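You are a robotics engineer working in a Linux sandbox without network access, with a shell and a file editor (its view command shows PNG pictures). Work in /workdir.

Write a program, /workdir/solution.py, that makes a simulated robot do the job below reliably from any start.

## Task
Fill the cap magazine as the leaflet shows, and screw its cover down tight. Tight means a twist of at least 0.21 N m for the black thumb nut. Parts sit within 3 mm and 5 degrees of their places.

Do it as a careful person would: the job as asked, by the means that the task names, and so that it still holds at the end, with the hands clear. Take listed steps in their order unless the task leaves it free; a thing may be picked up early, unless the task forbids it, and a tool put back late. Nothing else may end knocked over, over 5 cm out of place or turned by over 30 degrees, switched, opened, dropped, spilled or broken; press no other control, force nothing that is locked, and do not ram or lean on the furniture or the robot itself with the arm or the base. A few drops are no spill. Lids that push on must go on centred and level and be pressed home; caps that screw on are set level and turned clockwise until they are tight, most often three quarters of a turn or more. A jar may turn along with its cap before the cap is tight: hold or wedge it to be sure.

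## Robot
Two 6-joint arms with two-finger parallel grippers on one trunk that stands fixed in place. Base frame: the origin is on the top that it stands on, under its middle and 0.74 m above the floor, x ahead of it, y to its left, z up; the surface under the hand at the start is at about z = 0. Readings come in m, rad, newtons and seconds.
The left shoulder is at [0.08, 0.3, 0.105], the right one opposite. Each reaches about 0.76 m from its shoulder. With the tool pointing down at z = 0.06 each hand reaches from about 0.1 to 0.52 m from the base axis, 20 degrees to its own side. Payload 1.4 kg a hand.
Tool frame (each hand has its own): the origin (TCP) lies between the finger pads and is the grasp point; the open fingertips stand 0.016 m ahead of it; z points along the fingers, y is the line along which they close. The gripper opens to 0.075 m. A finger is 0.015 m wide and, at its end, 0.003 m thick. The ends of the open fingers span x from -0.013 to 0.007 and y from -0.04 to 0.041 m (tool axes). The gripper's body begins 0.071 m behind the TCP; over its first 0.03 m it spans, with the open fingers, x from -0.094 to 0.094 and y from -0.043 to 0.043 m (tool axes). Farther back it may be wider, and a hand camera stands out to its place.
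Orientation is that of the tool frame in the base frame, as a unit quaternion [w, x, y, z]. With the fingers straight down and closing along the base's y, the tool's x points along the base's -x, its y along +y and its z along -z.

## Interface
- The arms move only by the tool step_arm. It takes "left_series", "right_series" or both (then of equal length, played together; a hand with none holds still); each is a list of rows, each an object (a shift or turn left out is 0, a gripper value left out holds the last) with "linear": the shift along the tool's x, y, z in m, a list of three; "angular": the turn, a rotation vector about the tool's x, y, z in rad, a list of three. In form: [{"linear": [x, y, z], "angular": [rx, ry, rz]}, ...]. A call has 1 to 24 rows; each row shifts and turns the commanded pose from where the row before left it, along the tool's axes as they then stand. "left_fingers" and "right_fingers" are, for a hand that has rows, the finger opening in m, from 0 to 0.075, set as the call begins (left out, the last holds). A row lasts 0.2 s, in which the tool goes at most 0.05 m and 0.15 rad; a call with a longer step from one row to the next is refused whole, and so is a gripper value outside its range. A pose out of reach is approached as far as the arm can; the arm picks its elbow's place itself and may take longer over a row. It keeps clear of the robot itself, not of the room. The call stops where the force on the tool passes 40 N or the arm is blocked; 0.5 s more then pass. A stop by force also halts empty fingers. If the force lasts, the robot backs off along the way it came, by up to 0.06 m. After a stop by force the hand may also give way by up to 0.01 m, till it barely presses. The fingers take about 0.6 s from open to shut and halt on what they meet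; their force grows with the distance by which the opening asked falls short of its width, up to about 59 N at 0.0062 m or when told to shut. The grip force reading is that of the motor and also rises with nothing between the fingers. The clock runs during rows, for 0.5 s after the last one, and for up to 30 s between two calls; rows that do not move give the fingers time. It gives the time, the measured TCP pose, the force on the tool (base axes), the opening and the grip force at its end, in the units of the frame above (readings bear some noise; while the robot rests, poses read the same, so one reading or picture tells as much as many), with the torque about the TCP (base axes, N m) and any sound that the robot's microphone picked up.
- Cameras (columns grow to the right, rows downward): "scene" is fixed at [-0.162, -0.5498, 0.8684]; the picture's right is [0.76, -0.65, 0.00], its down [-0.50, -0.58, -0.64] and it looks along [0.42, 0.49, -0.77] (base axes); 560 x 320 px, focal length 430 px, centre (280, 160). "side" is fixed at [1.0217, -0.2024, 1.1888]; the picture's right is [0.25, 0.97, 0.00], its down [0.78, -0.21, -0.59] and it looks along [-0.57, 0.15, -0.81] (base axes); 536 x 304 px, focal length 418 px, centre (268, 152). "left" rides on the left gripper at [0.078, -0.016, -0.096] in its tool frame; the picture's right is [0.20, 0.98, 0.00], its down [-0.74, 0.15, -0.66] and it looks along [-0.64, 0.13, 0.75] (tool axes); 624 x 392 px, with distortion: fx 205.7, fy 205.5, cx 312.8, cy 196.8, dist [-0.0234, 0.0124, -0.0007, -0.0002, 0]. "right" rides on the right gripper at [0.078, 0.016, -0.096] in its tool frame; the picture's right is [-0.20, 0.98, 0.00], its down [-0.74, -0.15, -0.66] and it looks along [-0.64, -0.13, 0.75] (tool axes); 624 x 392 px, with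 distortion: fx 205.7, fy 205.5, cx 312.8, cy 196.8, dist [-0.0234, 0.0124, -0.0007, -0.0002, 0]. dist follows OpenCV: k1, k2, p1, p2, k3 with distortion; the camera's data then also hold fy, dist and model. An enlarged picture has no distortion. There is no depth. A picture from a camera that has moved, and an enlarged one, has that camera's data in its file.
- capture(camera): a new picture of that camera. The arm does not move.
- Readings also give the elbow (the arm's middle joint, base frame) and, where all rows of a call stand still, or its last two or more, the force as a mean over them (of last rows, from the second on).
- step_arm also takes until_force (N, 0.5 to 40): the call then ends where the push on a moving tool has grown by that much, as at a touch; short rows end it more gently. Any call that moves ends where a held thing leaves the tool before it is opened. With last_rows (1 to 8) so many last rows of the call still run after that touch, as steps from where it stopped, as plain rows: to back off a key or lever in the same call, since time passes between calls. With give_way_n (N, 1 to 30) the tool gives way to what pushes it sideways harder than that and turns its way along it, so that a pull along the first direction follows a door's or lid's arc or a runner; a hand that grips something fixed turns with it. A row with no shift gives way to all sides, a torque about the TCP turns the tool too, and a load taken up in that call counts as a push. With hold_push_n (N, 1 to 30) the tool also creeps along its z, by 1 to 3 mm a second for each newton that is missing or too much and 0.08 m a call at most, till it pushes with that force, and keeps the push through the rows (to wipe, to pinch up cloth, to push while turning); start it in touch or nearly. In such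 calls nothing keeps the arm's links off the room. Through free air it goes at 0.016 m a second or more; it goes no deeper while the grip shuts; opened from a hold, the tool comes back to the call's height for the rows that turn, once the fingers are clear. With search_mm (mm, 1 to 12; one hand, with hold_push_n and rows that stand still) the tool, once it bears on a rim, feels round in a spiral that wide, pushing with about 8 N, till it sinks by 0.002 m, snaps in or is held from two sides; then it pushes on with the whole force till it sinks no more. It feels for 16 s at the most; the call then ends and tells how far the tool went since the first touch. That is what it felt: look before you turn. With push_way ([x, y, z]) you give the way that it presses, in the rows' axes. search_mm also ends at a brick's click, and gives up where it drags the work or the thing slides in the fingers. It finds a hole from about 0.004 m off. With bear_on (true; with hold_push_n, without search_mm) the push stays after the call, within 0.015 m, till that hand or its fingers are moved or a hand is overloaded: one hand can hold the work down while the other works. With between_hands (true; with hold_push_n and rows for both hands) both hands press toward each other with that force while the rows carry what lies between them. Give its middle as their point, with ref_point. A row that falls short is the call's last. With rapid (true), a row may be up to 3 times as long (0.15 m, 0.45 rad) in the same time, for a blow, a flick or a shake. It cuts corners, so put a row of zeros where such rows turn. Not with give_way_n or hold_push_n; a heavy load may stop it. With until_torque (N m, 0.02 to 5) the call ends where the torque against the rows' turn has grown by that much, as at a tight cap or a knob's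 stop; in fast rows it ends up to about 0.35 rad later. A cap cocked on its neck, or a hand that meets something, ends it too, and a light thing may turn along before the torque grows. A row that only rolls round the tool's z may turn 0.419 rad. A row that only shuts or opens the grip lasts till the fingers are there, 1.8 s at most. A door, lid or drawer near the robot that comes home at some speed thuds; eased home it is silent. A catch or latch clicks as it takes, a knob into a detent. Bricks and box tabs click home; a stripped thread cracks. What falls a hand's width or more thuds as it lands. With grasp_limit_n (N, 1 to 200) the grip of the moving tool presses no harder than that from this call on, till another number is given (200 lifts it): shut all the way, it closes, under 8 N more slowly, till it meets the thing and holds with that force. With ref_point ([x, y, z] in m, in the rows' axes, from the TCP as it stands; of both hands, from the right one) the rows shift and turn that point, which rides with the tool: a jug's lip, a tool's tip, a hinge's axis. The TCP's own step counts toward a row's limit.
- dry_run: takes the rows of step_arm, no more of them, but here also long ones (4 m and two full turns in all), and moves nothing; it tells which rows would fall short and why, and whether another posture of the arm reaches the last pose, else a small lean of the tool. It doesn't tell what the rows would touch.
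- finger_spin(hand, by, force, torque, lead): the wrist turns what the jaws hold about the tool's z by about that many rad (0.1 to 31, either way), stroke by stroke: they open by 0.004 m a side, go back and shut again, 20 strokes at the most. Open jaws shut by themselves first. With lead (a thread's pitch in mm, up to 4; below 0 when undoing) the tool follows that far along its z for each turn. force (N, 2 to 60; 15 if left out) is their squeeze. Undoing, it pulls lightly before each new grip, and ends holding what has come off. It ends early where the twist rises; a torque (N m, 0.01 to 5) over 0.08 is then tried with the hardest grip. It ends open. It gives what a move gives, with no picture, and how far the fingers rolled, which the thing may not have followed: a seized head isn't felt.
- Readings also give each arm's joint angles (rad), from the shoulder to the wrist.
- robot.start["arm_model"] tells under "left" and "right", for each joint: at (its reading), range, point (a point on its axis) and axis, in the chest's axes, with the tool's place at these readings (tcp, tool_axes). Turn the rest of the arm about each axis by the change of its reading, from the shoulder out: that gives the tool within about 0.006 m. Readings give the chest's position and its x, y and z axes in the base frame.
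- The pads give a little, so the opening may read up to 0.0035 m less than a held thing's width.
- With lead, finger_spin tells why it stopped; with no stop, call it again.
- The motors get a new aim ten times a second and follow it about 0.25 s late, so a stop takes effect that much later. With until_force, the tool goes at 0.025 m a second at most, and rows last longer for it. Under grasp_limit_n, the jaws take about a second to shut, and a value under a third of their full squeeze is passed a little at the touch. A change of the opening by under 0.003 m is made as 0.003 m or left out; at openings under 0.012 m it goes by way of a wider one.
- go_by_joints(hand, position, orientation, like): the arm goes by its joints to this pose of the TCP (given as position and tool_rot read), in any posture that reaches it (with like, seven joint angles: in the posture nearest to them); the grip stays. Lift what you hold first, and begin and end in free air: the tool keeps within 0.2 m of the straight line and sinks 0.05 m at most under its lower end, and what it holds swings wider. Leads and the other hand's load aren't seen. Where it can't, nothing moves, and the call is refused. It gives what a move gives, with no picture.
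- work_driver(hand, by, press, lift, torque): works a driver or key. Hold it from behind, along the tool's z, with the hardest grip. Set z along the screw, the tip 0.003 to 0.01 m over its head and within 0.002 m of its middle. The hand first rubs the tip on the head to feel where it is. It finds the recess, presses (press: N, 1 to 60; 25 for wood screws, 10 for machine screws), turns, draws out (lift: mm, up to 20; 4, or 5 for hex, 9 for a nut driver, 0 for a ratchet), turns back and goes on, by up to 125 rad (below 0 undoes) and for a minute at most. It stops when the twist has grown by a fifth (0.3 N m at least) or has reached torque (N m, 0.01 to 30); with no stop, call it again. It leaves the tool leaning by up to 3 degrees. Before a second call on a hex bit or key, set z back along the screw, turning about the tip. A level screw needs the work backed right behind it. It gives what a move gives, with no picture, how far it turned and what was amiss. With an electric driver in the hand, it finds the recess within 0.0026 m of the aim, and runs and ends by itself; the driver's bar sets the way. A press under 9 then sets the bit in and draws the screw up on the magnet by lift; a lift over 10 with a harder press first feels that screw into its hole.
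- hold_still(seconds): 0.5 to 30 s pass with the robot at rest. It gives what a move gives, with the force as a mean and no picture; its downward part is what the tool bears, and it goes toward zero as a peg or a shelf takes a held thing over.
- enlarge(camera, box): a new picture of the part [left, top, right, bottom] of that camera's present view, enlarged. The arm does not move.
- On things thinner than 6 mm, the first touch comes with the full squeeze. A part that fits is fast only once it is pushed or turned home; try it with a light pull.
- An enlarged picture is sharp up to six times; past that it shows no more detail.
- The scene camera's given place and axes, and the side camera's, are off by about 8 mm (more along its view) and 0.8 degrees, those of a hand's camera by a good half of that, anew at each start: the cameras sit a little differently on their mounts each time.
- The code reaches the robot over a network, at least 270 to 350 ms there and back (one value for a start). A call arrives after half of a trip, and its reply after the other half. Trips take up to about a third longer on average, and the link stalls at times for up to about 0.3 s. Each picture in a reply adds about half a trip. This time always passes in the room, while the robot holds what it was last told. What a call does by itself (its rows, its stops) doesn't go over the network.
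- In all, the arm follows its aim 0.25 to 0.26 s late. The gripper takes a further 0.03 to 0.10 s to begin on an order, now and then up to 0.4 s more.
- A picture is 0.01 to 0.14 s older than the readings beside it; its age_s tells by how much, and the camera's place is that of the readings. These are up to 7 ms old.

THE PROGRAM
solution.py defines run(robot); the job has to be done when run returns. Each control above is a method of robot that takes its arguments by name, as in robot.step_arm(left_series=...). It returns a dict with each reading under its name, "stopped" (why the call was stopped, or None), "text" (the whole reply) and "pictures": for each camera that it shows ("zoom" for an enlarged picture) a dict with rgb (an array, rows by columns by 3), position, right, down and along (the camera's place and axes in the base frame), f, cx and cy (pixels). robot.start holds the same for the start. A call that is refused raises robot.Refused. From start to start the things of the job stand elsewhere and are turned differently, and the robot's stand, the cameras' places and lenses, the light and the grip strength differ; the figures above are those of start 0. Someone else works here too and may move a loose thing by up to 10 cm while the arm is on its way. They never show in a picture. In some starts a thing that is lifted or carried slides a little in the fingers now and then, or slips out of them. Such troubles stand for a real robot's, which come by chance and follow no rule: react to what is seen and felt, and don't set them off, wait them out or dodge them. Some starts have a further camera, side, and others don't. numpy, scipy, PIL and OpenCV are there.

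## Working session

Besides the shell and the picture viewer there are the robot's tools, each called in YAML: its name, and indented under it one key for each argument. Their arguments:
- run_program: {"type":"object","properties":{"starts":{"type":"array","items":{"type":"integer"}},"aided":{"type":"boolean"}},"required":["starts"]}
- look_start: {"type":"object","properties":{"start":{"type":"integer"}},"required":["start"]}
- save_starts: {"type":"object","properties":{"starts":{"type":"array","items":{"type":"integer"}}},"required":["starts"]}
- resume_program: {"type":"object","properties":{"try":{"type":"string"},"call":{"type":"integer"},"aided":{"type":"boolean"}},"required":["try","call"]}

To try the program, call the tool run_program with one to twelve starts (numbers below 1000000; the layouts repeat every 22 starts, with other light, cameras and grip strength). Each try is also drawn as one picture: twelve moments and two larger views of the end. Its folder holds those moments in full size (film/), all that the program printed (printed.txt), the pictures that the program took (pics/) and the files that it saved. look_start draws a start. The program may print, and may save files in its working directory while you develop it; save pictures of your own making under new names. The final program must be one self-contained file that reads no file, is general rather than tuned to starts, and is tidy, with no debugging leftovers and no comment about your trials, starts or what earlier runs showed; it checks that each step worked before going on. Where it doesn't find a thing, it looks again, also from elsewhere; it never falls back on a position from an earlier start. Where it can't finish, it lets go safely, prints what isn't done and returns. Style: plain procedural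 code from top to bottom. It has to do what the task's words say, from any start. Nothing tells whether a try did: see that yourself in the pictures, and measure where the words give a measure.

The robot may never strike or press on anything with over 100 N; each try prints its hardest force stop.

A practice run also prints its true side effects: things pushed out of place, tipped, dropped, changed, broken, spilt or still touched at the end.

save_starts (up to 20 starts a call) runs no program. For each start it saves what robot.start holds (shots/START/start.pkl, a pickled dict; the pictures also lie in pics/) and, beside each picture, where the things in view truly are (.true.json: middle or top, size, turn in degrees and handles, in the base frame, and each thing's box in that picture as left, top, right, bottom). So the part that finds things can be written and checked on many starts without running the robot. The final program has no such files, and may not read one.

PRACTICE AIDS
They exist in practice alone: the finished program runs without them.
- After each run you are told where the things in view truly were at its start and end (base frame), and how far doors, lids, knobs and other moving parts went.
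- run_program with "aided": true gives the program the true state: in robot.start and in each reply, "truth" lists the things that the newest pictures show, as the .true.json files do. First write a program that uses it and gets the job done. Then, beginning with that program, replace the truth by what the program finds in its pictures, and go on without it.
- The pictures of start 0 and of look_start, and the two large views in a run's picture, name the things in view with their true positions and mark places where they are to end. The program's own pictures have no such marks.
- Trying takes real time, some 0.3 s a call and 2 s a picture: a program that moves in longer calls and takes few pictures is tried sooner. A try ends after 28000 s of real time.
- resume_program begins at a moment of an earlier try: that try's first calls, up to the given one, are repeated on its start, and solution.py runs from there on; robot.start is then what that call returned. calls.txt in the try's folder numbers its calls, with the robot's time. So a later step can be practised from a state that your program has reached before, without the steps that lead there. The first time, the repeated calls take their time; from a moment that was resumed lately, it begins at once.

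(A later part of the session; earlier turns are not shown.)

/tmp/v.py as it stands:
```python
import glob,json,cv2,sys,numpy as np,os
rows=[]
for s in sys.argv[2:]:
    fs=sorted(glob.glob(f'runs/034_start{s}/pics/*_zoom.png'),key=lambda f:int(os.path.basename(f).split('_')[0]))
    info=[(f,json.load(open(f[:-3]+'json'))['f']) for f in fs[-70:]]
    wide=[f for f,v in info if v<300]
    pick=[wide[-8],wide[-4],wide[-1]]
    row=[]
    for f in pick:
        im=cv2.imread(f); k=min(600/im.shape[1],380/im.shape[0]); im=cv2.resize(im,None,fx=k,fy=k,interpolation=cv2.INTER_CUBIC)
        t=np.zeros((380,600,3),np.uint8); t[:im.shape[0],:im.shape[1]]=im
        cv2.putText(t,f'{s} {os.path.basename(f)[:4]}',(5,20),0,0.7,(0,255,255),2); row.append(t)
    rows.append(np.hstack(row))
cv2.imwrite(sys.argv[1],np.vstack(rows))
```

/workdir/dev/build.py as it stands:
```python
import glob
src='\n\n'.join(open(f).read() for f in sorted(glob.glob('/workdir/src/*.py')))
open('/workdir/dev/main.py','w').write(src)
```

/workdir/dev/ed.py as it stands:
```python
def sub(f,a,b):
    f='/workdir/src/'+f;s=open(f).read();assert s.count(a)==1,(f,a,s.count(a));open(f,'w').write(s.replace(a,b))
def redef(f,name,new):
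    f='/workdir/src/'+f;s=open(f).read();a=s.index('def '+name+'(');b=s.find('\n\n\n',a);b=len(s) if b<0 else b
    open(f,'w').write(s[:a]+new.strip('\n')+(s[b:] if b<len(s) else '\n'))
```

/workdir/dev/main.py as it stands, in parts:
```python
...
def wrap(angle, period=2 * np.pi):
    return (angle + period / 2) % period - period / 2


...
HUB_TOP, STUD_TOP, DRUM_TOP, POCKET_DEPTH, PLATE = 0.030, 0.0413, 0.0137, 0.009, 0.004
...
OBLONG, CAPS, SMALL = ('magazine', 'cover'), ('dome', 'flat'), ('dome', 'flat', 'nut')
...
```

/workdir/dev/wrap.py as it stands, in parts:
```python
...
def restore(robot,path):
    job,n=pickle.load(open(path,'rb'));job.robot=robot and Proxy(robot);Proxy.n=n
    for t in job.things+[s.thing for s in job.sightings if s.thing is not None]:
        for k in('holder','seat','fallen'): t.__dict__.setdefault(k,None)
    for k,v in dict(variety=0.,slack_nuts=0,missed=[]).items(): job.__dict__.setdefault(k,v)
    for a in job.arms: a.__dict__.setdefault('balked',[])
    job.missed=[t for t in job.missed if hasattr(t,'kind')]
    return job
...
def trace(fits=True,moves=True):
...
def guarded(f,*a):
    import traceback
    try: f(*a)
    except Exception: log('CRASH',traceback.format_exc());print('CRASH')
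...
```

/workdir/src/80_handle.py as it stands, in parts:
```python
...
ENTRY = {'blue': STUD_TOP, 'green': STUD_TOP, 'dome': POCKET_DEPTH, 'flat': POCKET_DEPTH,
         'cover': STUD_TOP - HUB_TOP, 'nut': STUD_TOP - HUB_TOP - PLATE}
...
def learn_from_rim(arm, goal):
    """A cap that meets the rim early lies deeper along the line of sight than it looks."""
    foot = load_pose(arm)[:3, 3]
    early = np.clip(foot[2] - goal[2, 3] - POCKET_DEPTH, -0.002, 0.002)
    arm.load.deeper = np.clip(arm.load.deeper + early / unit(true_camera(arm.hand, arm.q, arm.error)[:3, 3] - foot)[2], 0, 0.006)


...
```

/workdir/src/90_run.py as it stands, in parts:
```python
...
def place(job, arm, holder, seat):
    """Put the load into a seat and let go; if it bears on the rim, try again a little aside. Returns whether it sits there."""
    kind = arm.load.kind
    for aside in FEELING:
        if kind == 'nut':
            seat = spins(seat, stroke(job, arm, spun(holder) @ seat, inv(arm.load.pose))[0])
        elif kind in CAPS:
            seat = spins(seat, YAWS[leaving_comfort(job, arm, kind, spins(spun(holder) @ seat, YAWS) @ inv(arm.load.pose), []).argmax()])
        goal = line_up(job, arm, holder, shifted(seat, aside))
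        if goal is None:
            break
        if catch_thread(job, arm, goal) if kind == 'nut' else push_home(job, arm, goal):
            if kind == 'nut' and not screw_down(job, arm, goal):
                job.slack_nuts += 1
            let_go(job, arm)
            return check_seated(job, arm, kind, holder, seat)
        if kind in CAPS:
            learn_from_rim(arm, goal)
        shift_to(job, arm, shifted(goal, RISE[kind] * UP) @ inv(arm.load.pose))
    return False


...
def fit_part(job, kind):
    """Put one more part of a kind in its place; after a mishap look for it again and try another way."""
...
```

View /tmp/a.png

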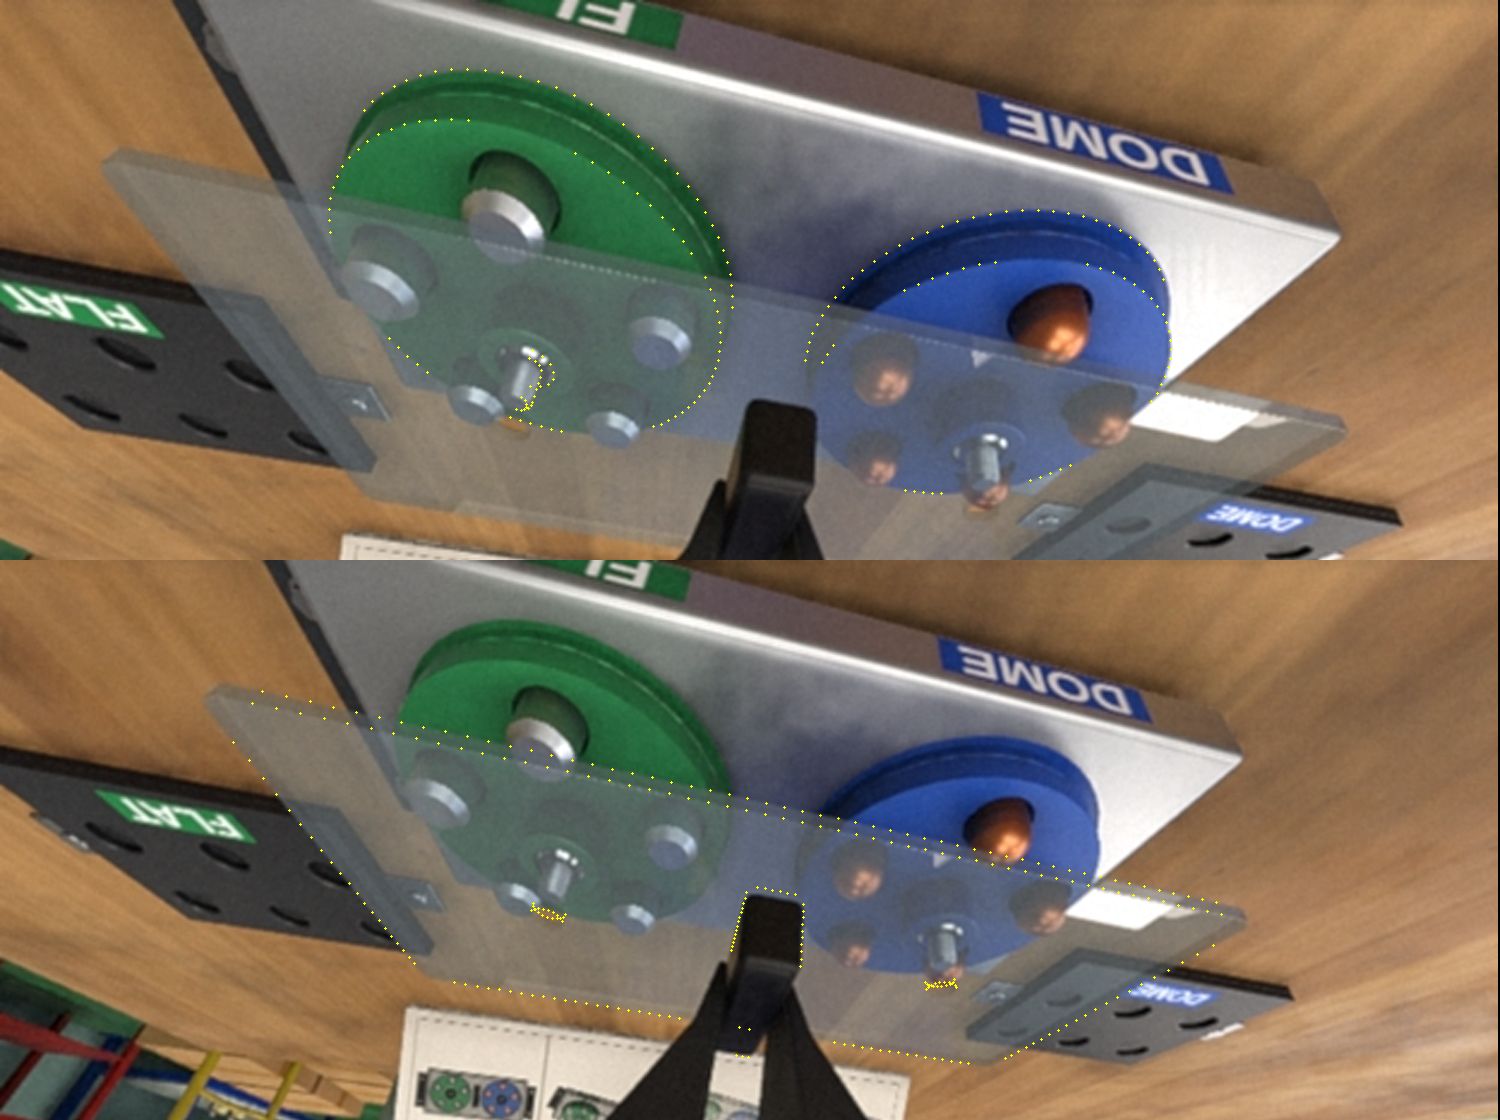

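```bash
cd /workdir && cat > /tmp/e.py <<'EOF'
import sys; sys.path.insert(0,'dev')
from ed import sub, redef
sub('80_handle.py', "A cap that meets the rim early lies", "A load that meets its seat's rim early lies")
sub('80_handle.py', "goal[2, 3] - POCKET_DEPTH, -0.002, 0.002)", "goal[2, 3] - ENTRY[arm.load.kind], -0.002, 0.002)")
sub('90_run.py', """        if kind in CAPS:
            learn_from_rim""", """        if kind != 'nut':
            learn_from_rim""")
EOF
python3 /tmp/e.py && python3 dev/build.py && grep "CHECKPOINT 12" runs/036_start88/out.txt && cat > solution.py <<'EOF'
import sys;sys.path.insert(0,'/workdir/dev')
import wrap;wrap.trace(moves=False)
from wrap import *
def rest(robot):
    job=restore(robot,'/workdir/runs/036_start88/ck_12.pkl')
    print(main.fit_part(job,'cover'))
def run(robot):
    guarded(rest,robot)
EOF
grep -n -A8 "def guarded" dev/wrap.py
```

```text
[691 740] CHECKPOINT 12 691
129:def guarded(f,*a):
130-    import traceback
131-    try: f(*a)
132-    except Exception: log('CRASH',traceback.format_exc());print('CRASH')
133-def rest(robot,path,n):
134-    job=restore(robot,'/workdir/runs/'+path)
135-    order=['blue','green']+['dome']*5+['flat']*5+['cover']+['nut']*2
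136-    for k in order[sum(not t.loose for t in job.things if t.kind not in('magazine','leaflet')):][:n]:
137-        if not main.fit_part(job,k): break
```

resume_program:
  try: "036_start88"
  call: 691
  aided: false

```text
start 88: the program ran to its end; ended at 784 s after 33 calls; force stops 0; side effects: none; picture: runs/037_start88/film.png
truly, at the start (base frame, m): blue drum middle [0.191, 0.221, 0.015], turned 70.0 degrees; domed weld cap middle [0.518, 0.323, 0.011], turned 180.0 degrees; domed weld cap middle [0.525, 0.225, 0.011], turned -154.0 degrees; domed weld cap middle [0.198, 0.128, 0.011], turned 166.0 degrees; domed weld cap middle [0.361, 0.38, 0.011], turned -142.0 degrees; domed weld cap middle [0.528, 0.076, 0.011], turned -11.0 degrees; green drum middle [0.135, -0.068, 0.015], turned -99.0 degrees; flat weld cap middle [0.286, -0.199, 0.011], turned 97.0 degrees; flat weld cap middle [0.377, -0.412, 0.011], turned -137.0 degrees; flat weld cap middle [0.524, -0.354, 0.011], turned 76.0 degrees; flat weld cap middle [0.168, -0.224, 0.011], turned -5.0 degrees; flat weld cap middle [0.149, -0.183, 0.011], turned -4.0 degrees; clear magazine cover middle [0.443, 0.005, 0.013], turned -89.0 degrees; black thumb nut middle [0.237, -0.383, 0.008], turned 175.0 degrees; black thumb nut middle [0.291, -0.269, 0.008], turned 102.0 degrees; leaflet middle [0.654, -0.025, 0.133], turned -90.0 degrees
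truly, at the end (base frame, m): blue drum middle [0.3, 0.062, 0.045], turned 53.0 degrees; domed weld cap middle [0.29, 0.094, 0.046], turned 136.0 degrees; domed weld cap middle [0.327, 0.041, 0.046], turned 68.0 degrees; domed weld cap middle [0.328, 0.081, 0.046], turned 162.0 degrees; domed weld cap middle [0.289, 0.029, 0.046], turned 152.0 degrees; domed weld cap middle [0.266, 0.062, 0.046], turned -27.0 degrees; green drum middle [0.3, -0.062, 0.045], turned -162.0 degrees; flat weld cap middle [0.327, -0.082, 0.046], turned 124.0 degrees; flat weld cap middle [0.289, -0.03, 0.046], turned -51.0 degrees; flat weld cap middle [0.289, -0.095, 0.046], turned 133.0 degrees; flat weld cap middle [0.266, -0.062, 0.046], turned 31.0 degrees; flat weld cap middle [0.327, -0.042, 0.046], turned 21.0 degrees; clear magazine cover middle [0.301, 0.0, 0.074], turned -90.0 degrees; black thumb nut middle [0.237, -0.383, 0.008], turned 175.0 degrees; black thumb nut middle [0.291, -0.269, 0.008], turned 102.0 degrees; leaflet middle [0.654, -0.025, 0.133], turned -90.0 degrees
True
```

```bash
cd /workdir && grep -E "push_home|SEATED|pick |load " runs/037_start88/out.txt | sed 's/  */ /g' | cut -c1-110; python3 dev/build.py && cp dev/main.py solution.py && python3 -c "import solution" && diff dev/final_034.py solution.py | grep '^>' | cut -c1-150
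```

```text
[706 764] load cover ok=True share 0.80 p [ 3. 0.3 22.9] up [-0.338 0.008 -0.941] open 15.5
[706 764] pick cover True open 15.5 left 0.56 23 [0.451 0.011]
[709 767] load cover ok=True share 0.82 p [ 3.9 0.3 23.9] up [-0.37 0.012 -0.929] open 15.5
[714 772] load cover ok=True share 0.81 p [ 4.3 0.2 23.7] up [-0.379 0.014 -0.925] open 15.5
[719 779] push_home True [ -0.4 -0.1 0.1 -18.4 -1.8 -3.9] F [2.6, -5.0, 6.0]
[724 782] SEATED cover True
> def inspect(job, arm, kind, guess, reach, turns, focus=None, lenience=0.0):
>         load.pose = shifted(pose, load.deeper * unit(pose[:3, 3] - pic['pose'][:3, 3]))
> TURNS = {'blue': np.arange(-7, 7) * np.pi / 35, 'green': np.arange(-7, 7) * np.pi / 35,
> def slight_turns(kind):
>     """The turns to try for a thing that was seen before; a drum's rim would fit at any, so it gets them all."""
>     return TURNS[kind] if kind in SPINDLE_Y else np.arange(-2, 3) * 0.05 if kind == 'cover' else (0.0,)
> 
> 
>     found = inspect(job, arm, thing.kind, spun(thing), reach, slight_turns(thing.kind))
>         if seen is not None and (seen[:3, 2] @ planned[:3, 2] < 0.9 or (kind in SPINDLE_Y and abs(gap(planned, seen)[5]) > 0.1)):
>     arm.load = SimpleNamespace(kind=kind, pose=clamped(kind, inv(tool_pose(arm)) @ pose), deeper=0.0,
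>                                origin=upright(*pose[:2, 3], 0, heading(pose)))
>     found = inspect(job, arm, holder.kind, spun(holder), reach, slight_turns(holder.kind), near, 0.1 * (holder.kind == 'magazine'))
> def learn_from_rim(arm, goal):
>     """A load that meets its seat's rim early lies deeper along the line of sight than it looks."""
>     foot = load_pose(arm)[:3, 3]
>     early = np.clip(foot[2] - goal[2, 3] - ENTRY[arm.load.kind], -0.002, 0.002)
>     arm.load.deeper = np.clip(arm.load.deeper + early / unit(true_camera(arm.hand, arm.q, arm.error)[:3, 3] - foot)[2], 0, 0.006)
> 
> 
>     found = inspect(job, arm, kind, goal, 0.006, slight_turns(kind))
> FEELING = np.vstack([np.zeros((3, 3)), ring(0.0013, 0, n=6)[[3, 0, 2, 5, 4, 1], :3]])
>         if kind != 'nut':
>             learn_from_rim(arm, goal)
```

run_program:
  starts: [121,123,124,125,126,127,128,129,130,131,132,134]
  aided: false

```text
start 121: the program ran to its end; ended at 1255 s after 917 calls; force stops 0; side effects: none; picture: runs/038_start121/film.png
truly, at the start (base frame, m): blue drum middle [0.289, 0.302, 0.015], turned 119.0 degrees; domed weld cap middle [0.062, 0.072, 0.011], turned 151.0 degrees; domed weld cap middle [0.202, 0.204, 0.011], turned 124.0 degrees; domed weld cap middle [0.547, 0.364, 0.011], turned 167.0 degrees; domed weld cap middle [0.17, 0.121, 0.011], turned -8.0 degrees; domed weld cap middle [0.179, -0.053, 0.011], turned -122.0 degrees; green drum middle [0.265, -0.23, 0.015], turned -90.0 degrees; flat weld cap middle [0.167, -0.128, 0.011], turned 148.0 degrees; flat weld cap middle [0.17, -0.195, 0.011], turned 95.0 degrees; flat weld cap middle [0.467, -0.134, 0.011], turned 72.0 degrees; flat weld cap middle [0.225,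 -0.134, 0.011], turned -67.0 degrees; flat weld cap middle [0.169, -0.244, 0.011], turned -90.0 degrees; clear magazine cover middle [0.434, 0.024, 0.013], turned -82.0 degrees; black thumb nut middle [0.172, 0.014, 0.008], turned -97.0 degrees; black thumb nut middle [0.337, -0.382, 0.008], turned 25.0 degrees; leaflet middle [0.619, -0.047, 0.133], turned -89.0 degrees
truly, at the end (base frame, m): blue drum middle [0.3, 0.062, 0.045], turned 53.0 degrees; domed weld cap middle [0.328, 0.042, 0.046], turned 172.0 degrees; domed weld cap middle [0.329, 0.082, 0.046], turned 76.0 degrees; domed weld cap middle [0.291, 0.095, 0.046], turned 123.0 degrees; domed weld cap middle [0.29, 0.03, 0.046], turned -37.0 degrees; domed weld cap middle [0.267, 0.062, 0.046], turned -71.0 degrees; green drum middle [0.3, -0.062, 0.045], turned -89.0 degrees; flat weld cap middle [0.328, -0.082, 0.046], turned 91.0 degrees; flat weld cap middle [0.267, -0.063, 0.046], turned 98.0 degrees; flat weld cap middle [0.328, -0.042, 0.046], turned 96.0 degrees; flat weld cap middle [0.289, -0.03, 0.046], turned -45.0 degrees; flat weld cap middle [0.29, -0.094, 0.046], turned -26.0 degrees; clear magazine cover middle [0.301, 0.0, 0.074], turned -90.0 degrees; black thumb nut middle [0.3, -0.062, 0.072], turned -52.0 degrees; black thumb nut middle [0.3, 0.062, 0.072], turned -173.0 degrees
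The magazine is filled and its cover is screwed down tight.

start 123: the program ran to its end; ended at 1343 s after 1008 calls; force stops 0; side effects: none; picture: runs/038_start123/film.png
truly, at the start (base frame, m): blue drum middle [0.185, -0.108, 0.015], turned 93.0 degrees; domed weld cap middle [0.377, 0.074, 0.011], turned -148.0 degrees; domed weld cap middle [0.474, -0.149, 0.011], turned -139.0 degrees; domed weld cap middle [0.174, -0.232, 0.011], turned -65.0 degrees; domed weld cap middle [0.534, -0.005, 0.011], turned -1.0 degrees; domed weld cap middle [0.244, 0.026, 0.011], turned 126.0 degrees; green drum middle [0.299, -0.526, 0.015], turned -80.0 degrees; flat weld cap middle [0.098, -0.481, 0.011], turned -58.0 degrees; flat weld cap middle [0.166, -0.493, 0.011], turned 122.0 degrees; flat weld cap middle [0.133, -0.57, 0.011], turned 168.0 degrees; flat weld cap middle [0.158, -0.277, 0.011], turned -25.0 degrees; flat weld cap middle [0.522, -0.479, 0.011], turned 7.0 degrees; clear magazine cover middle [0.46, -0.311, 0.013], turned -92.0 degrees; black thumb nut middle [0.331, -0.63, 0.008], turned -77.0 degrees; black thumb nut middle [0.431, -0.669, 0.008], turned -164.0 degrees; leaflet middle [0.662, -0.283, 0.133], turned -88.0 degrees
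truly, at the end (base frame, m): blue drum middle [0.3, -0.238, 0.045], turned 54.0 degrees; domed weld cap middle [0.266, -0.238, 0.046], turned -175.0 degrees; domed weld cap middle [0.327, -0.219, 0.046], turned -144.0 degrees; domed weld cap middle [0.327, -0.258, 0.046], turned -54.0 degrees; domed weld cap middle [0.289, -0.271, 0.046], turned -17.0 degrees; domed weld cap middle [0.29, -0.206, 0.046], turned 82.0 degrees; green drum middle [0.3, -0.362, 0.045], turned -18.0 degrees; flat weld cap middle [0.327, -0.383, 0.046], turned 29.0 degrees; flat weld cap middle [0.289, -0.395, 0.046], turned 169.0 degrees; flat weld cap middle [0.289, -0.33, 0.046], turned -105.0 degrees; flat weld cap middle [0.327, -0.343, 0.046], turned 94.0 degrees; flat weld cap middle [0.265, -0.363, 0.046], turned 13.0 degrees; clear magazine cover middle [0.3, -0.301, 0.074], turned -90.0 degrees; black thumb nut middle [0.3, -0.362, 0.072], turned -8.0 degrees; black thumb nut middle [0.3, -0.238, 0.072], turned 84.0 degrees
The magazine is filled and its cover is screwed down tight.

start 124: the program ran to its end; ended at 1336 s after 990 calls; force stops 0; side effects: none; picture: runs/038_start124/film.png
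truly, at the start (base frame, m): blue drum middle [0.561, 0.397, 0.015], turned -99.0 degrees; domed weld cap middle [0.319, 0.511, 0.011], turned -120.0 degrees; domed weld cap middle [0.267, 0.371, 0.011], turned 141.0 degrees; domed weld cap middle [0.148, 0.168, 0.011], turned -73.0 degrees; domed weld cap middle [0.169, 0.231, 0.011], turned -118.0 degrees; domed weld cap middle [0.118, 0.403, 0.011], turned -63.0 degrees; green drum middle [0.316, -0.328, 0.015], turned -3.0 degrees; flat weld cap middle [0.141, -0.016, 0.011], turned 80.0 degrees; flat weld cap middle [0.241, -0.114, 0.011], turned -122.0 degrees; flat weld cap middle [0.1, 0.031, 0.011], turned 142.0 degrees; flat weld cap middle [0.377, -0.242, 0.011], turned -159.0 degrees; flat weld cap middle [0.498, -0.183, 0.011], turned 4.0 degrees; clear magazine cover middle [0.441, 0.115, 0.013], turned -88.0 degrees; black thumb nut middle [0.223, 0.006, 0.008], turned -6.0 degrees; black thumb nut middle [0.52, -0.258, 0.008], turned 178.0 degrees; leaflet middle [0.641, 0.063, 0.133], turned -91.0 degrees
truly, at the end (base frame, m): blue drum middle [0.3, 0.162, 0.045], turned -163.0 degrees; domed weld cap middle [0.29, 0.194, 0.046], turned 143.0 degrees; domed weld cap middle [0.327, 0.141, 0.046], turned -82.0 degrees; domed weld cap middle [0.328, 0.181, 0.046], turned -132.0 degrees; domed weld cap middle [0.266, 0.162, 0.046], turned -89.0 degrees; green drum middle [0.3, 0.038, 0.045], turned 53.0 degrees; flat weld cap middle [0.29, 0.071, 0.046], turned -94.0 degrees; flat weld cap middle [0.266, 0.039, 0.046], turned -124.0 degrees; flat weld cap middle [0.288, 0.006, 0.046], turned 49.0 degrees; clear magazine cover middle [0.3, 0.1, 0.074], turned -90.0 degrees; black thumb nut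 middle [0.3, 0.162, 0.072], turned -163.0 degrees; black thumb nut middle [0.3, 0.038, 0.072], turned -58.0 degrees
The magazine is filled and its cover is screwed down tight.

start 125: the program ran to its end; ended at 1430 s after 1033 calls; force stops 0; side effects: none; picture: runs/038_start125/film.png
truly, at the start (base frame, m): blue drum middle [0.184, 0.413, 0.015], turned 114.0 degrees; domed weld cap middle [0.199, 0.174, 0.011], turned 126.0 degrees; domed weld cap middle [0.317, 0.303, 0.011], turned -158.0 degrees; domed weld cap middle [0.213, 0.267, 0.011], turned 68.0 degrees; domed weld cap middle [0.277, 0.344, 0.011], turned 175.0 degrees; domed weld cap middle [0.453, 0.239, 0.011], turned -60.0 degrees; green drum middle [0.141, 0.013, 0.015], turned -130.0 degrees; flat weld cap middle [0.538, -0.213, 0.011], turned 103.0 degrees; flat weld cap middle [0.499, -0.222, 0.011], turned 178.0 degrees; flat weld cap middle [0.202, -0.192, 0.011], turned -153.0 degrees; flat weld cap middle [0.239, -0.314, 0.011], turned 74.0 degrees; flat weld cap middle [0.347, -0.276, 0.011], turned -117.0 degrees; clear magazine cover middle [0.45, 0.1, 0.013], turned -90.0 degrees; black thumb nut middle [0.311, -0.152, 0.008], turned -93.0 degrees; black thumb nut middle [0.312, -0.068, 0.008], turned -165.0 degrees; leaflet middle [0.634, 0.086, 0.133], turned -95.0 degrees
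truly, at the end (base frame, m): blue drum middle [0.3, 0.162, 0.045], turned -18.0 degrees; domed weld cap middle [0.289, 0.194, 0.046], turned 100.0 degrees; domed weld cap middle [0.327, 0.182, 0.046], turned 138.0 degrees; domed weld cap middle [0.265, 0.162, 0.046], turned 61.0 degrees; domed weld cap middle [0.289, 0.129, 0.046], turned -90.0 degrees; domed weld cap middle [0.327, 0.142, 0.046], turned -79.0 degrees; green drum middle [0.3, 0.038, 0.045], turned -90.0 degrees; flat weld cap middle [0.29, 0.006, 0.046], turned 147.0 degrees; flat weld cap middle [0.328, 0.019, 0.046], turned -126.0 degrees; flat weld cap middle [0.29, 0.071, 0.046], turned -94.0 degrees; flat weld cap middle [0.266, 0.039, 0.046], turned 137.0 degrees; flat weld cap middle [0.327, 0.059, 0.046], turned -62.0 degrees; clear magazine cover middle [0.301, 0.1, 0.074], turned -90.0 degrees; black thumb nut middle [0.3, 0.038, 0.072], turned 15.0 degrees; black thumb nut middle [0.3, 0.162, 0.072], turned -26.0 degrees
The magazine is filled and its cover is screwed down tight.

start 126: the program ran to its end; ended at 1554 s after 1147 calls; force stops 0; side effects: none; picture: runs/038_start126/film.png
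truly, at the start (base frame, m): blue drum middle [0.234, 0.363, 0.015], turned -161.0 degrees; domed weld cap middle [0.589, 0.453, 0.011], turned 19.0 degrees; domed weld cap middle [0.33, 0.275, 0.011], turned -109.0 degrees; domed weld cap middle [0.504, 0.407, 0.011], turned -119.0 degrees; domed weld cap middle [0.131, 0.168, 0.011], turned -114.0 degrees; domed weld cap middle [0.182, 0.139, 0.011], turned -102.0 degrees; green drum middle [0.139, -0.056, 0.015], turned 143.0 degrees; flat weld cap middle [0.438, -0.04, 0.011], turned -156.0 degrees; flat weld cap middle [0.297, -0.272, 0.011], turned -126.0 degrees; flat weld cap middle [0.266, -0.225, 0.011], turned -24.0 degrees; flat weld cap middle [0.501, -0.079, 0.011], turned -40.0 degrees; flat weld cap middle [0.368, 0.09, 0.011], turned 84.0 degrees; clear magazine cover middle [0.448, 0.103, 0.013], turned -92.0 degrees; black thumb nut middle [0.524, -0.219, 0.008], turned 115.0 degrees; black thumb nut middle [0.28, -0.342, 0.008], turned 66.0 degrees; leaflet middle [0.647, 0.11, 0.133], turned -85.0 degrees
truly, at the end (base frame, m): blue drum middle [0.3, 0.162, 0.045], turned 126.0 degrees; domed weld cap middle [0.291, 0.194, 0.046], turned -17.0 degrees; domed weld cap middle [0.29, 0.129, 0.046], turned -160.0 degrees; domed weld cap middle [0.266, 0.162, 0.046], turned -167.0 degrees; domed weld cap middle [0.328, 0.142, 0.046], turned -110.0 degrees; domed weld cap middle [0.328, 0.181, 0.046], turned -56.0 degrees; green drum middle [0.3, 0.038, 0.045], turned -162.0 degrees; flat weld cap middle [0.289, 0.071, 0.046], turned -111.0 degrees; flat weld cap middle [0.289, 0.006, 0.046], turned -82.0 degrees; flat weld cap middle [0.327, 0.059, 0.046], turned 12.0 degrees; flat weld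 cap middle [0.266, 0.039, 0.046], turned -15.0 degrees; flat weld cap middle [0.327, 0.019, 0.046], turned 57.0 degrees; clear magazine cover middle [0.3, 0.1, 0.074], turned -91.0 degrees; black thumb nut middle [0.3, 0.038, 0.072], turned -121.0 degrees; black thumb nut middle [0.3, 0.162, 0.072], turned -177.0 degrees; gate bolt middle [0.537, -0.548, 0.36], slid to 0.0 (shut 0.0, open 0.05)
truly, parts that move: gate bolt slides from 0 (shut) to 50 (open) mm: 0 at the start, 0 to 0 on the way, 0 at the end
The magazine is filled and its cover is screwed down tight.

start 127: the program ran to its end; ended at 1162 s after 848 calls; force stops 0; side effects: none; picture: runs/038_start127/film.png
truly, at the start (base frame, m): blue drum middle [0.164, 0.038, 0.015], turned -75.0 degrees; domed weld cap middle [0.489, 0.158, 0.011], turned 13.0 degrees; domed weld cap middle [0.256, 0.173, 0.011], turned 7.0 degrees; domed weld cap middle [0.232, 0.335, 0.011], turned -146.0 degrees; domed weld cap middle [0.493, 0.222, 0.011], turned 176.0 degrees; domed weld cap middle [0.31, 0.351, 0.011], turned -42.0 degrees; green drum middle [0.292, -0.309, 0.015], turned 88.0 degrees; flat weld cap middle [0.265, -0.193, 0.011], turned 17.0 degrees; flat weld cap middle [0.129, -0.211, 0.011], turned 15.0 degrees; flat weld cap middle [0.331, -0.42, 0.011], turned 14.0 degrees; flat weld cap middle [0.49, -0.285, 0.011], turned 175.0 degrees; flat weld cap middle [0.18, -0.264, 0.011], turned -116.0 degrees; clear magazine cover middle [0.471, 0.0, 0.013], turned -89.0 degrees; black thumb nut middle [0.499, -0.21, 0.008], turned -8.0 degrees; black thumb nut middle [0.157, -0.079, 0.008], turned -173.0 degrees; leaflet middle [0.651, -0.001, 0.133], turned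 -88.0 degrees
truly, at the end (base frame, m): blue drum middle [0.3, 0.062, 0.045], turned -19.0 degrees; domed weld cap middle [0.327, 0.041, 0.046], turned -10.0 degrees; domed weld cap middle [0.327, 0.081, 0.046], turned -20.0 degrees; domed weld cap middle [0.266, 0.062, 0.046], turned 114.0 degrees; domed weld cap middle [0.29, 0.094, 0.046], turned 151.0 degrees; domed weld cap middle [0.289, 0.029, 0.046], turned -107.0 degrees; green drum middle [0.3, -0.062, 0.045], turned 126.0 degrees; flat weld cap middle [0.328, -0.082, 0.046], turned 2.0 degrees; flat weld cap middle [0.29, -0.094, 0.046], turned 78.0 degrees; flat weld cap middle [0.328, -0.042, 0.046], turned 87.0 degrees; flat weld cap middle [0.291, -0.03, 0.046], turned -123.0 degrees; flat weld cap middle [0.267, -0.062, 0.046], turned -1.0 degrees; clear magazine cover middle [0.3, 0.0, 0.074], turned -90.0 degrees; black thumb nut middle [0.3, -0.062, 0.072], turned 102.0 degrees; black thumb nut middle [0.3, 0.062, 0.072], turned -78.0 degrees
The magazine is filled and its cover is screwed down tight.

start 128: the program ran to its end; ended at 1461 s after 1058 calls; force stops 0; side effects: none; picture: runs/038_start128/film.png
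truly, at the start (base frame, m): blue drum middle [0.227, -0.064, 0.015], turned -35.0 degrees; domed weld cap middle [0.176, -0.259, 0.011], turned -135.0 degrees; domed weld cap middle [0.532, 0.023, 0.011], turned -160.0 degrees; domed weld cap middle [0.284, 0.032, 0.011], turned 169.0 degrees; domed weld cap middle [0.229, 0.074, 0.011], turned 27.0 degrees; domed weld cap middle [0.473, -0.168, 0.011], turned -112.0 degrees; green drum middle [0.129, -0.543, 0.015], turned -112.0 degrees; flat weld cap middle [0.198, -0.375, 0.011], turned -107.0 degrees; flat weld cap middle [0.217, -0.317, 0.011], turned -130.0 degrees; flat weld cap middle [0.48, -0.654, 0.011], turned -23.0 degrees; flat weld cap middle [0.068, -0.661, 0.011], turned -109.0 degrees; flat weld cap middle [0.229, -0.549, 0.011], turned -108.0 degrees; clear magazine cover middle [0.428, -0.321, 0.013], turned -95.0 degrees; black thumb nut middle [0.305, -0.723, 0.008], turned 173.0 degrees; black thumb nut middle [0.351, -0.653, 0.008], turned 148.0 degrees; leaflet middle [0.648, -0.326, 0.133], turned -93.0 degrees
truly, at the end (base frame, m): blue drum middle [0.3, -0.238, 0.045], turned -90.0 degrees; domed weld cap middle [0.328, -0.258, 0.046], turned -97.0 degrees; domed weld cap middle [0.29, -0.205, 0.046], turned 168.0 degrees; domed weld cap middle [0.29, -0.27, 0.046], turned 112.0 degrees; domed weld cap middle [0.266, -0.237, 0.046], turned -27.0 degrees; domed weld cap middle [0.328, -0.218, 0.046], turned -116.0 degrees; green drum middle [0.3, -0.362, 0.045], turned -89.0 degrees; flat weld cap middle [0.328, -0.342, 0.046], turned -59.0 degrees; flat weld cap middle [0.267, -0.363, 0.046], turned -118.0 degrees; flat weld cap middle [0.328, -0.382, 0.046], turned 4.0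 degrees; flat weld cap middle [0.29, -0.33, 0.046], turned -4.0 degrees; flat weld cap middle [0.291, -0.395, 0.046], turned -120.0 degrees; clear magazine cover middle [0.3, -0.3, 0.074], turned -90.0 degrees; black thumb nut middle [0.3, -0.362, 0.072], turned 170.0 degrees; black thumb nut middle [0.3, -0.238, 0.072], turned -86.0 degrees
The magazine is filled and its cover is screwed down tight.

start 129: the program ran to its end; ended at 1308 s after 887 calls; force stops 0; side effects: none; picture: runs/038_start129/film.png
truly, at the start (base frame, m): blue drum middle [0.422, 0.444, 0.015], turned 26.0 degrees; domed weld cap middle [0.451, 0.34, 0.011], turned -13.0 degrees; domed weld cap middle [0.18, 0.096, 0.011], turned -69.0 degrees; domed weld cap middle [0.595, 0.265, 0.011], turned 117.0 degrees; domed weld cap middle [0.294, 0.262, 0.011], turned -13.0 degrees; domed weld cap middle [0.484, 0.141, 0.011], turned 171.0 degrees; green drum middle [0.172, -0.033, 0.015], turned -19.0 degrees; flat weld cap middle [0.305, -0.173, 0.011], turned 56.0 degrees; flat weld cap middle [0.201, -0.199, 0.011], turned 145.0 degrees; flat weld cap middle [0.175, -0.164, 0.011], turned -5.0 degrees; flat weld cap middle [0.507, -0.269, 0.011], turned -50.0 degrees; flat weld cap middle [0.267, -0.225, 0.011], turned -124.0 degrees; clear magazine cover middle [0.467, -0.01, 0.013], turned -88.0 degrees; black thumb nut middle [0.506, -0.327, 0.008], turned -123.0 degrees; black thumb nut middle [0.506, -0.228, 0.008], turned -90.0 degrees; leaflet middle [0.649, 0.0, 0.133], turned -90.0 degrees
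truly, at the end (base frame, m): blue drum middle [0.3, 0.062, 0.045], turned -18.0 degrees; domed weld cap middle [0.328, 0.082, 0.046], turned -29.0 degrees; domed weld cap middle [0.267, 0.062, 0.046], turned 109.0 degrees; domed weld cap middle [0.29, 0.029, 0.046], turned -77.0 degrees; domed weld cap middle [0.29, 0.094, 0.046], turned 156.0 degrees; green drum middle [0.3, -0.062, 0.045], turned -18.0 degrees; flat weld cap middle [0.327, -0.082, 0.046], turned 32.0 degrees; flat weld cap middle [0.29, -0.094, 0.046], turned -172.0 degrees; flat weld cap middle [0.267, -0.062, 0.046], turned -20.0 degrees; flat weld cap middle [0.328, -0.041, 0.046], turned -5.0 degrees; flat weld cap middle [0.29, -0.029, 0.046], turned -86.0 degrees; clear magazine cover middle [0.301, 0.0, 0.074], turned -90.0 degrees; black thumb nut middle [0.3, 0.062, 0.072], turned 3.0 degrees; black thumb nut middle [0.3, -0.062, 0.072], turned 19.0 degrees
truly, parts that move: gate bolt slides from 0 (shut) to 50 (open) mm: 0 at the start, 0 to 0 on the way, 0 at the end
The magazine is filled and its cover is screwed down tight.

start 130: the program ran to its end; ended at 1257 s after 935 calls; force stops 0; side effects: none; picture: runs/038_start130/film.png
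truly, at the start (base frame, m): blue drum middle [0.226, 0.32, 0.015], turned -164.0 degrees; domed weld cap middle [0.179, 0.473, 0.011], turned 170.0 degrees; domed weld cap middle [0.528, 0.145, 0.011], turned -36.0 degrees; domed weld cap middle [0.491, 0.277, 0.011], turned -25.0 degrees; domed weld cap middle [0.204, 0.228, 0.011], turned -122.0 degrees; domed weld cap middle [0.514, 0.312, 0.011], turned -2.0 degrees; green drum middle [0.146, -0.06, 0.015], turned 154.0 degrees; flat weld cap middle [0.283, -0.289, 0.011], turned -105.0 degrees; flat weld cap middle [0.217, -0.167, 0.011], turned -95.0 degrees; flat weld cap middle [0.237, -0.246, 0.011], turned 33.0 degrees; flat weld cap middle [0.284, -0.248, 0.011], turned -54.0 degrees; flat weld cap middle [0.197, -0.208, 0.011], turned 177.0 degrees; clear magazine cover middle [0.432, 0.121, 0.013], turned -97.0 degrees; black thumb nut middle [0.309, -0.193, 0.008], turned 92.0 degrees; black thumb nut middle [0.513, -0.199, 0.008], turned 65.0 degrees; leaflet middle [0.656, 0.102, 0.133], turned -89.0 degrees
truly, at the end (base frame, m): blue drum middle [0.3, 0.162, 0.045], turned 126.0 degrees; domed weld cap middle [0.29, 0.195, 0.046], turned 51.0 degrees; domed weld cap middle [0.267, 0.162, 0.046], turned -51.0 degrees; domed weld cap middle [0.328, 0.181, 0.046], turned -31.0 degrees; domed weld cap middle [0.29, 0.129, 0.046], turned 177.0 degrees; domed weld cap middle [0.328, 0.142, 0.046], turned -36.0 degrees; green drum middle [0.3, 0.038, 0.045], turned -161.0 degrees; flat weld cap middle [0.326, 0.059, 0.046], turned -57.0 degrees; flat weld cap middle [0.328, 0.019, 0.046], turned -67.0 degrees; flat weld cap middle [0.266, 0.038, 0.046], turned 81.0 degrees; flat weld cap middle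 [0.288, 0.071, 0.046], turned 6.0 degrees; flat weld cap middle [0.29, 0.005, 0.046], turned -129.0 degrees; clear magazine cover middle [0.301, 0.1, 0.074], turned -90.0 degrees; black thumb nut middle [0.3, 0.038, 0.072], turned -150.0 degrees; black thumb nut middle [0.3, 0.162, 0.072], turned 178.0 degrees; gate bolt middle [0.537, -0.548, 0.36], slid to 0.0 (shut 0.0, open 0.05)
truly, parts that move: gate bolt slides from 0 (shut) to 50 (open) mm: 0 at the start, 0 to 0 on the way, 0 at the end
The magazine is filled and its cover is screwed down tight.

start 131: the program ran to its end; ended at 1145 s after 876 calls; force stops 0; side effects: none; picture: runs/038_start131/film.png
truly, at the start (base frame, m): blue drum middle [0.216, 0.351, 0.015], turned -29.0 degrees; domed weld cap middle [0.229, 0.225, 0.011], turned -68.0 degrees; domed weld cap middle [0.503, 0.163, 0.011], turned -116.0 degrees; domed weld cap middle [0.37, 0.399, 0.011], turned -77.0 degrees; domed weld cap middle [0.434, 0.141, 0.011], turned 89.0 degrees; domed weld cap middle [0.255, 0.17, 0.011], turned -138.0 degrees; green drum middle [0.179, -0.166, 0.015], turned -81.0 degrees; flat weld cap middle [0.168, 0.023, 0.011], turned -78.0 degrees; flat weld cap middle [0.366, -0.361, 0.011], turned -12.0 degrees; flat weld cap middle [0.326, -0.255, 0.011], turned 108.0 degrees; flat weld cap middle [0.237, -0.265, 0.011], turned 114.0 degrees; flat weld cap middle [0.145, -0.373, 0.011], turned 92.0 degrees; clear magazine cover middle [0.453, -0.018, 0.013], turned -93.0 degrees; black thumb nut middle [0.291, -0.311, 0.008], turned -108.0 degrees; black thumb nut middle [0.177, -0.282, 0.008], turned -116.0 degrees; leaflet middle [0.65, -0.019, 0.133], turned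 -93.0 degrees
truly, at the end (base frame, m): blue drum middle [0.3, 0.062, 0.045], turned -162.0 degrees; domed weld cap middle [0.289, 0.029, 0.046], turned -115.0 degrees; domed weld cap middle [0.327, 0.042, 0.046], turned -138.0 degrees; domed weld cap middle [0.327, 0.081, 0.046], turned -94.0 degrees; domed weld cap middle [0.289, 0.094, 0.046], turned 58.0 degrees; green drum middle [0.3, -0.062, 0.045], turned -90.0 degrees; flat weld cap middle [0.29, -0.029, 0.046], turned -57.0 degrees; flat weld cap middle [0.328, -0.042, 0.046], turned 39.0 degrees; flat weld cap middle [0.328, -0.081, 0.046], turned 159.0 degrees; flat weld cap middle [0.266, -0.061, 0.046], turned 174.0 degrees; flat weld cap middle [0.289, -0.093, 0.046], turned 175.0 degrees; clear magazine cover middle [0.301, -0.001, 0.074], turned -90.0 degrees; black thumb nut middle [0.3, 0.062, 0.072], turned 36.0 degrees; black thumb nut middle [0.3, -0.062, 0.072], turned 26.0 degrees
The magazine is filled and its cover is screwed down tight.

start 132: the program ran to its end; ended at 1280 s after 906 calls; force stops 0; side effects: none; picture: runs/038_start132/film.png
truly, at the start (base frame, m): blue drum middle [0.191, 0.221, 0.015], turned 70.0 degrees; domed weld cap middle [0.518, 0.323, 0.011], turned 180.0 degrees; domed weld cap middle [0.525, 0.225, 0.011], turned -154.0 degrees; domed weld cap middle [0.198, 0.128, 0.011], turned 166.0 degrees; domed weld cap middle [0.361, 0.38, 0.011], turned -142.0 degrees; domed weld cap middle [0.528, 0.076, 0.011], turned -11.0 degrees; green drum middle [0.135, -0.068, 0.015], turned -99.0 degrees; flat weld cap middle [0.286, -0.199, 0.011], turned 97.0 degrees; flat weld cap middle [0.377, -0.412, 0.011], turned -137.0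 degrees; flat weld cap middle [0.524, -0.354, 0.011], turned 76.0 degrees; flat weld cap middle [0.168, -0.224, 0.011], turned -5.0 degrees; flat weld cap middle [0.149, -0.183, 0.011], turned -4.0 degrees; clear magazine cover middle [0.443, 0.005, 0.013], turned -89.0 degrees; black thumb nut middle [0.237, -0.383, 0.008], turned 175.0 degrees; black thumb nut middle [0.291, -0.269, 0.008], turned 102.0 degrees; leaflet middle [0.654, -0.025, 0.133], turned -90.0 degrees
truly, at the end (base frame, m): blue drum middle [0.3, 0.062, 0.045], turned 54.0 degrees; domed weld cap middle [0.29, 0.093, 0.046], turned 141.0 degrees; domed weld cap middle [0.328, 0.042, 0.046], turned 175.0 degrees; domed weld cap middle [0.328, 0.081, 0.046], turned 159.0 degrees; domed weld cap middle [0.29, 0.029, 0.046], turned 129.0 degrees; domed weld cap middle [0.266, 0.061, 0.046], turned -36.0 degrees; green drum middle [0.3, -0.062, 0.045], turned -162.0 degrees; flat weld cap middle [0.328, -0.082, 0.046], turned 66.0 degrees; flat weld cap middle [0.29, -0.03, 0.046], turned -53.0 degrees; flat weld cap middle [0.289, -0.094, 0.046], turned 131.0 degrees; flat weld cap middle [0.267, -0.062, 0.046], turned 23.0 degrees; flat weld cap middle [0.328, -0.042, 0.046], turned 20.0 degrees; clear magazine cover middle [0.301, 0.0, 0.074], turned -90.0 degrees; black thumb nut middle [0.3, 0.062, 0.072], turned -17.0 degrees; black thumb nut middle [0.3, -0.062, 0.072], turned -148.0 degrees
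The magazine is filled and its cover is screwed down tight.

start 134: the program ran to its end; ended at 1271 s after 916 calls; force stops 0; side effects: none; picture: runs/038_start134/film.png
truly, at the start (base frame, m): blue drum middle [0.249, -0.007, 0.015], turned 0.0 degrees; domed weld cap middle [0.268, -0.101, 0.011], turned 118.0 degrees; domed weld cap middle [0.198, -0.151, 0.011], turned -78.0 degrees; domed weld cap middle [0.446, -0.167, 0.011], turned 108.0 degrees; domed weld cap middle [0.507, -0.025, 0.011], turned -12.0 degrees; domed weld cap middle [0.515, 0.07, 0.011], turned -75.0 degrees; green drum middle [0.287, -0.524, 0.015], turned -34.0 degrees; flat weld cap middle [0.162, -0.686, 0.011], turned 129.0 degrees; flat weld cap middle [0.131, -0.351, 0.011], turned 7.0 degrees; flat weld cap middle [0.093, -0.599, 0.011], turned 60.0 degrees; flat weld cap middle [0.156, -0.249, 0.011], turned 97.0 degrees; flat weld cap middle [0.494, -0.512, 0.011], turned -42.0 degrees; clear magazine cover middle [0.452, -0.312, 0.013], turned -90.0 degrees; black thumb nut middle [0.471, -0.678, 0.008], turned -100.0 degrees; black thumb nut middle [0.066, -0.472, 0.008], turned -134.0 degrees
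truly, at the end (base frame, m): blue drum middle [0.3, -0.238, 0.045], turned -18.0 degrees; domed weld cap middle [0.328, -0.258, 0.046], turned 83.0 degrees; domed weld cap middle [0.291, -0.27, 0.046], turned -133.0 degrees; domed weld cap middle [0.328, -0.217, 0.046], turned 105.0 degrees; domed weld cap middle [0.267, -0.238, 0.046], turned -29.0 degrees; domed weld cap middle [0.289, -0.206, 0.046], turned -113.0 degrees; green drum middle [0.3, -0.362, 0.045], turned -18.0 degrees; flat weld cap middle [0.328, -0.342, 0.046], turned -160.0 degrees; flat weld cap middle [0.291, -0.329, 0.046], turned -168.0 degrees; flat weld cap middle [0.29, -0.394, 0.046], turned 82.0 degrees; flat weld cap middle [0.266, -0.361, 0.046], turned 99.0 degrees; flat weld cap middle [0.328, -0.382, 0.046], turned -38.0 degrees; clear magazine cover middle [0.301, -0.3, 0.074], turned -90.0 degrees; black thumb nut middle [0.3, -0.238, 0.072], turned 47.0 degrees; black thumb nut middle [0.3, -0.362, 0.072], turned 36.0 degrees
The magazine is filled and its cover is screwed down tight.
```

```bash
cd /workdir && sed -i 's/034_start/038_start/' /tmp/v.py && python3 /tmp/v.py /tmp/a.png 124 129 131 && cat > /tmp/w.py <<'EOF'
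import glob,cv2,numpy as np,os
rows=[]
for s in '121 123 124 125 126 127 128 129 130 131 132 134'.split():
    L=[l.split() for l in open(f'runs/038_start{s}/calls.txt') if l[0].isdigit()]
    t=[float(l[1]) for l in L if l[3]=='capture']
    fs=sorted(glob.glob(f'runs/038_start{s}/pics/*.png'),key=lambda f:int(os.path.basename(f).split('_')[0]))
    idx=[i for i,f in enumerate(fs) if 'zoom' not in f][-len(t):]
    ev=[k for k in range(1,len(t)) if t[k]-t[k-1]>30]
    print(s,len(t),'survey ends',round(t[(ev or [len(t)])[0]-1]),'later searches at',[round(x) for x in t[(ev or [len(t)])[0]:]])
    for k in ev:
        row=[]
        for f in fs[idx[k]-4:idx[k]+4]:
            im=cv2.resize(cv2.imread(f),(220,138),interpolation=cv2.INTER_AREA)
            cv2.putText(im,f'{s} {os.path.basename(f)[:-4]}',(3,13),0,0.45,(0,255,255),1); row.append(im)
        rows.append(np.hstack(row))
cv2.imwrite('/tmp/b.png',np.vstack(rows))
EOF
python3 /tmp/w.py; cmp solution.py runs/038_start121/solution.py && echo same file
```

```text
121 29 survey ends 238 later searches at []
123 24 survey ends 192 later searches at []
124 41 survey ends 351 later searches at []
125 29 survey ends 210 later searches at [430, 822, 864, 1185]
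126 65 survey ends 406 later searches at [848, 859, 868, 882, 896, 907, 916, 930, 944, 956, 965, 980]
127 26 survey ends 210 later searches at []
128 25 survey ends 215 later searches at []
129 26 survey ends 228 later searches at []
130 26 survey ends 208 later searches at [987]
131 26 survey ends 201 later searches at []
132 27 survey ends 227 later searches at [753]
134 26 survey ends 220 later searches at [274]
same file
```

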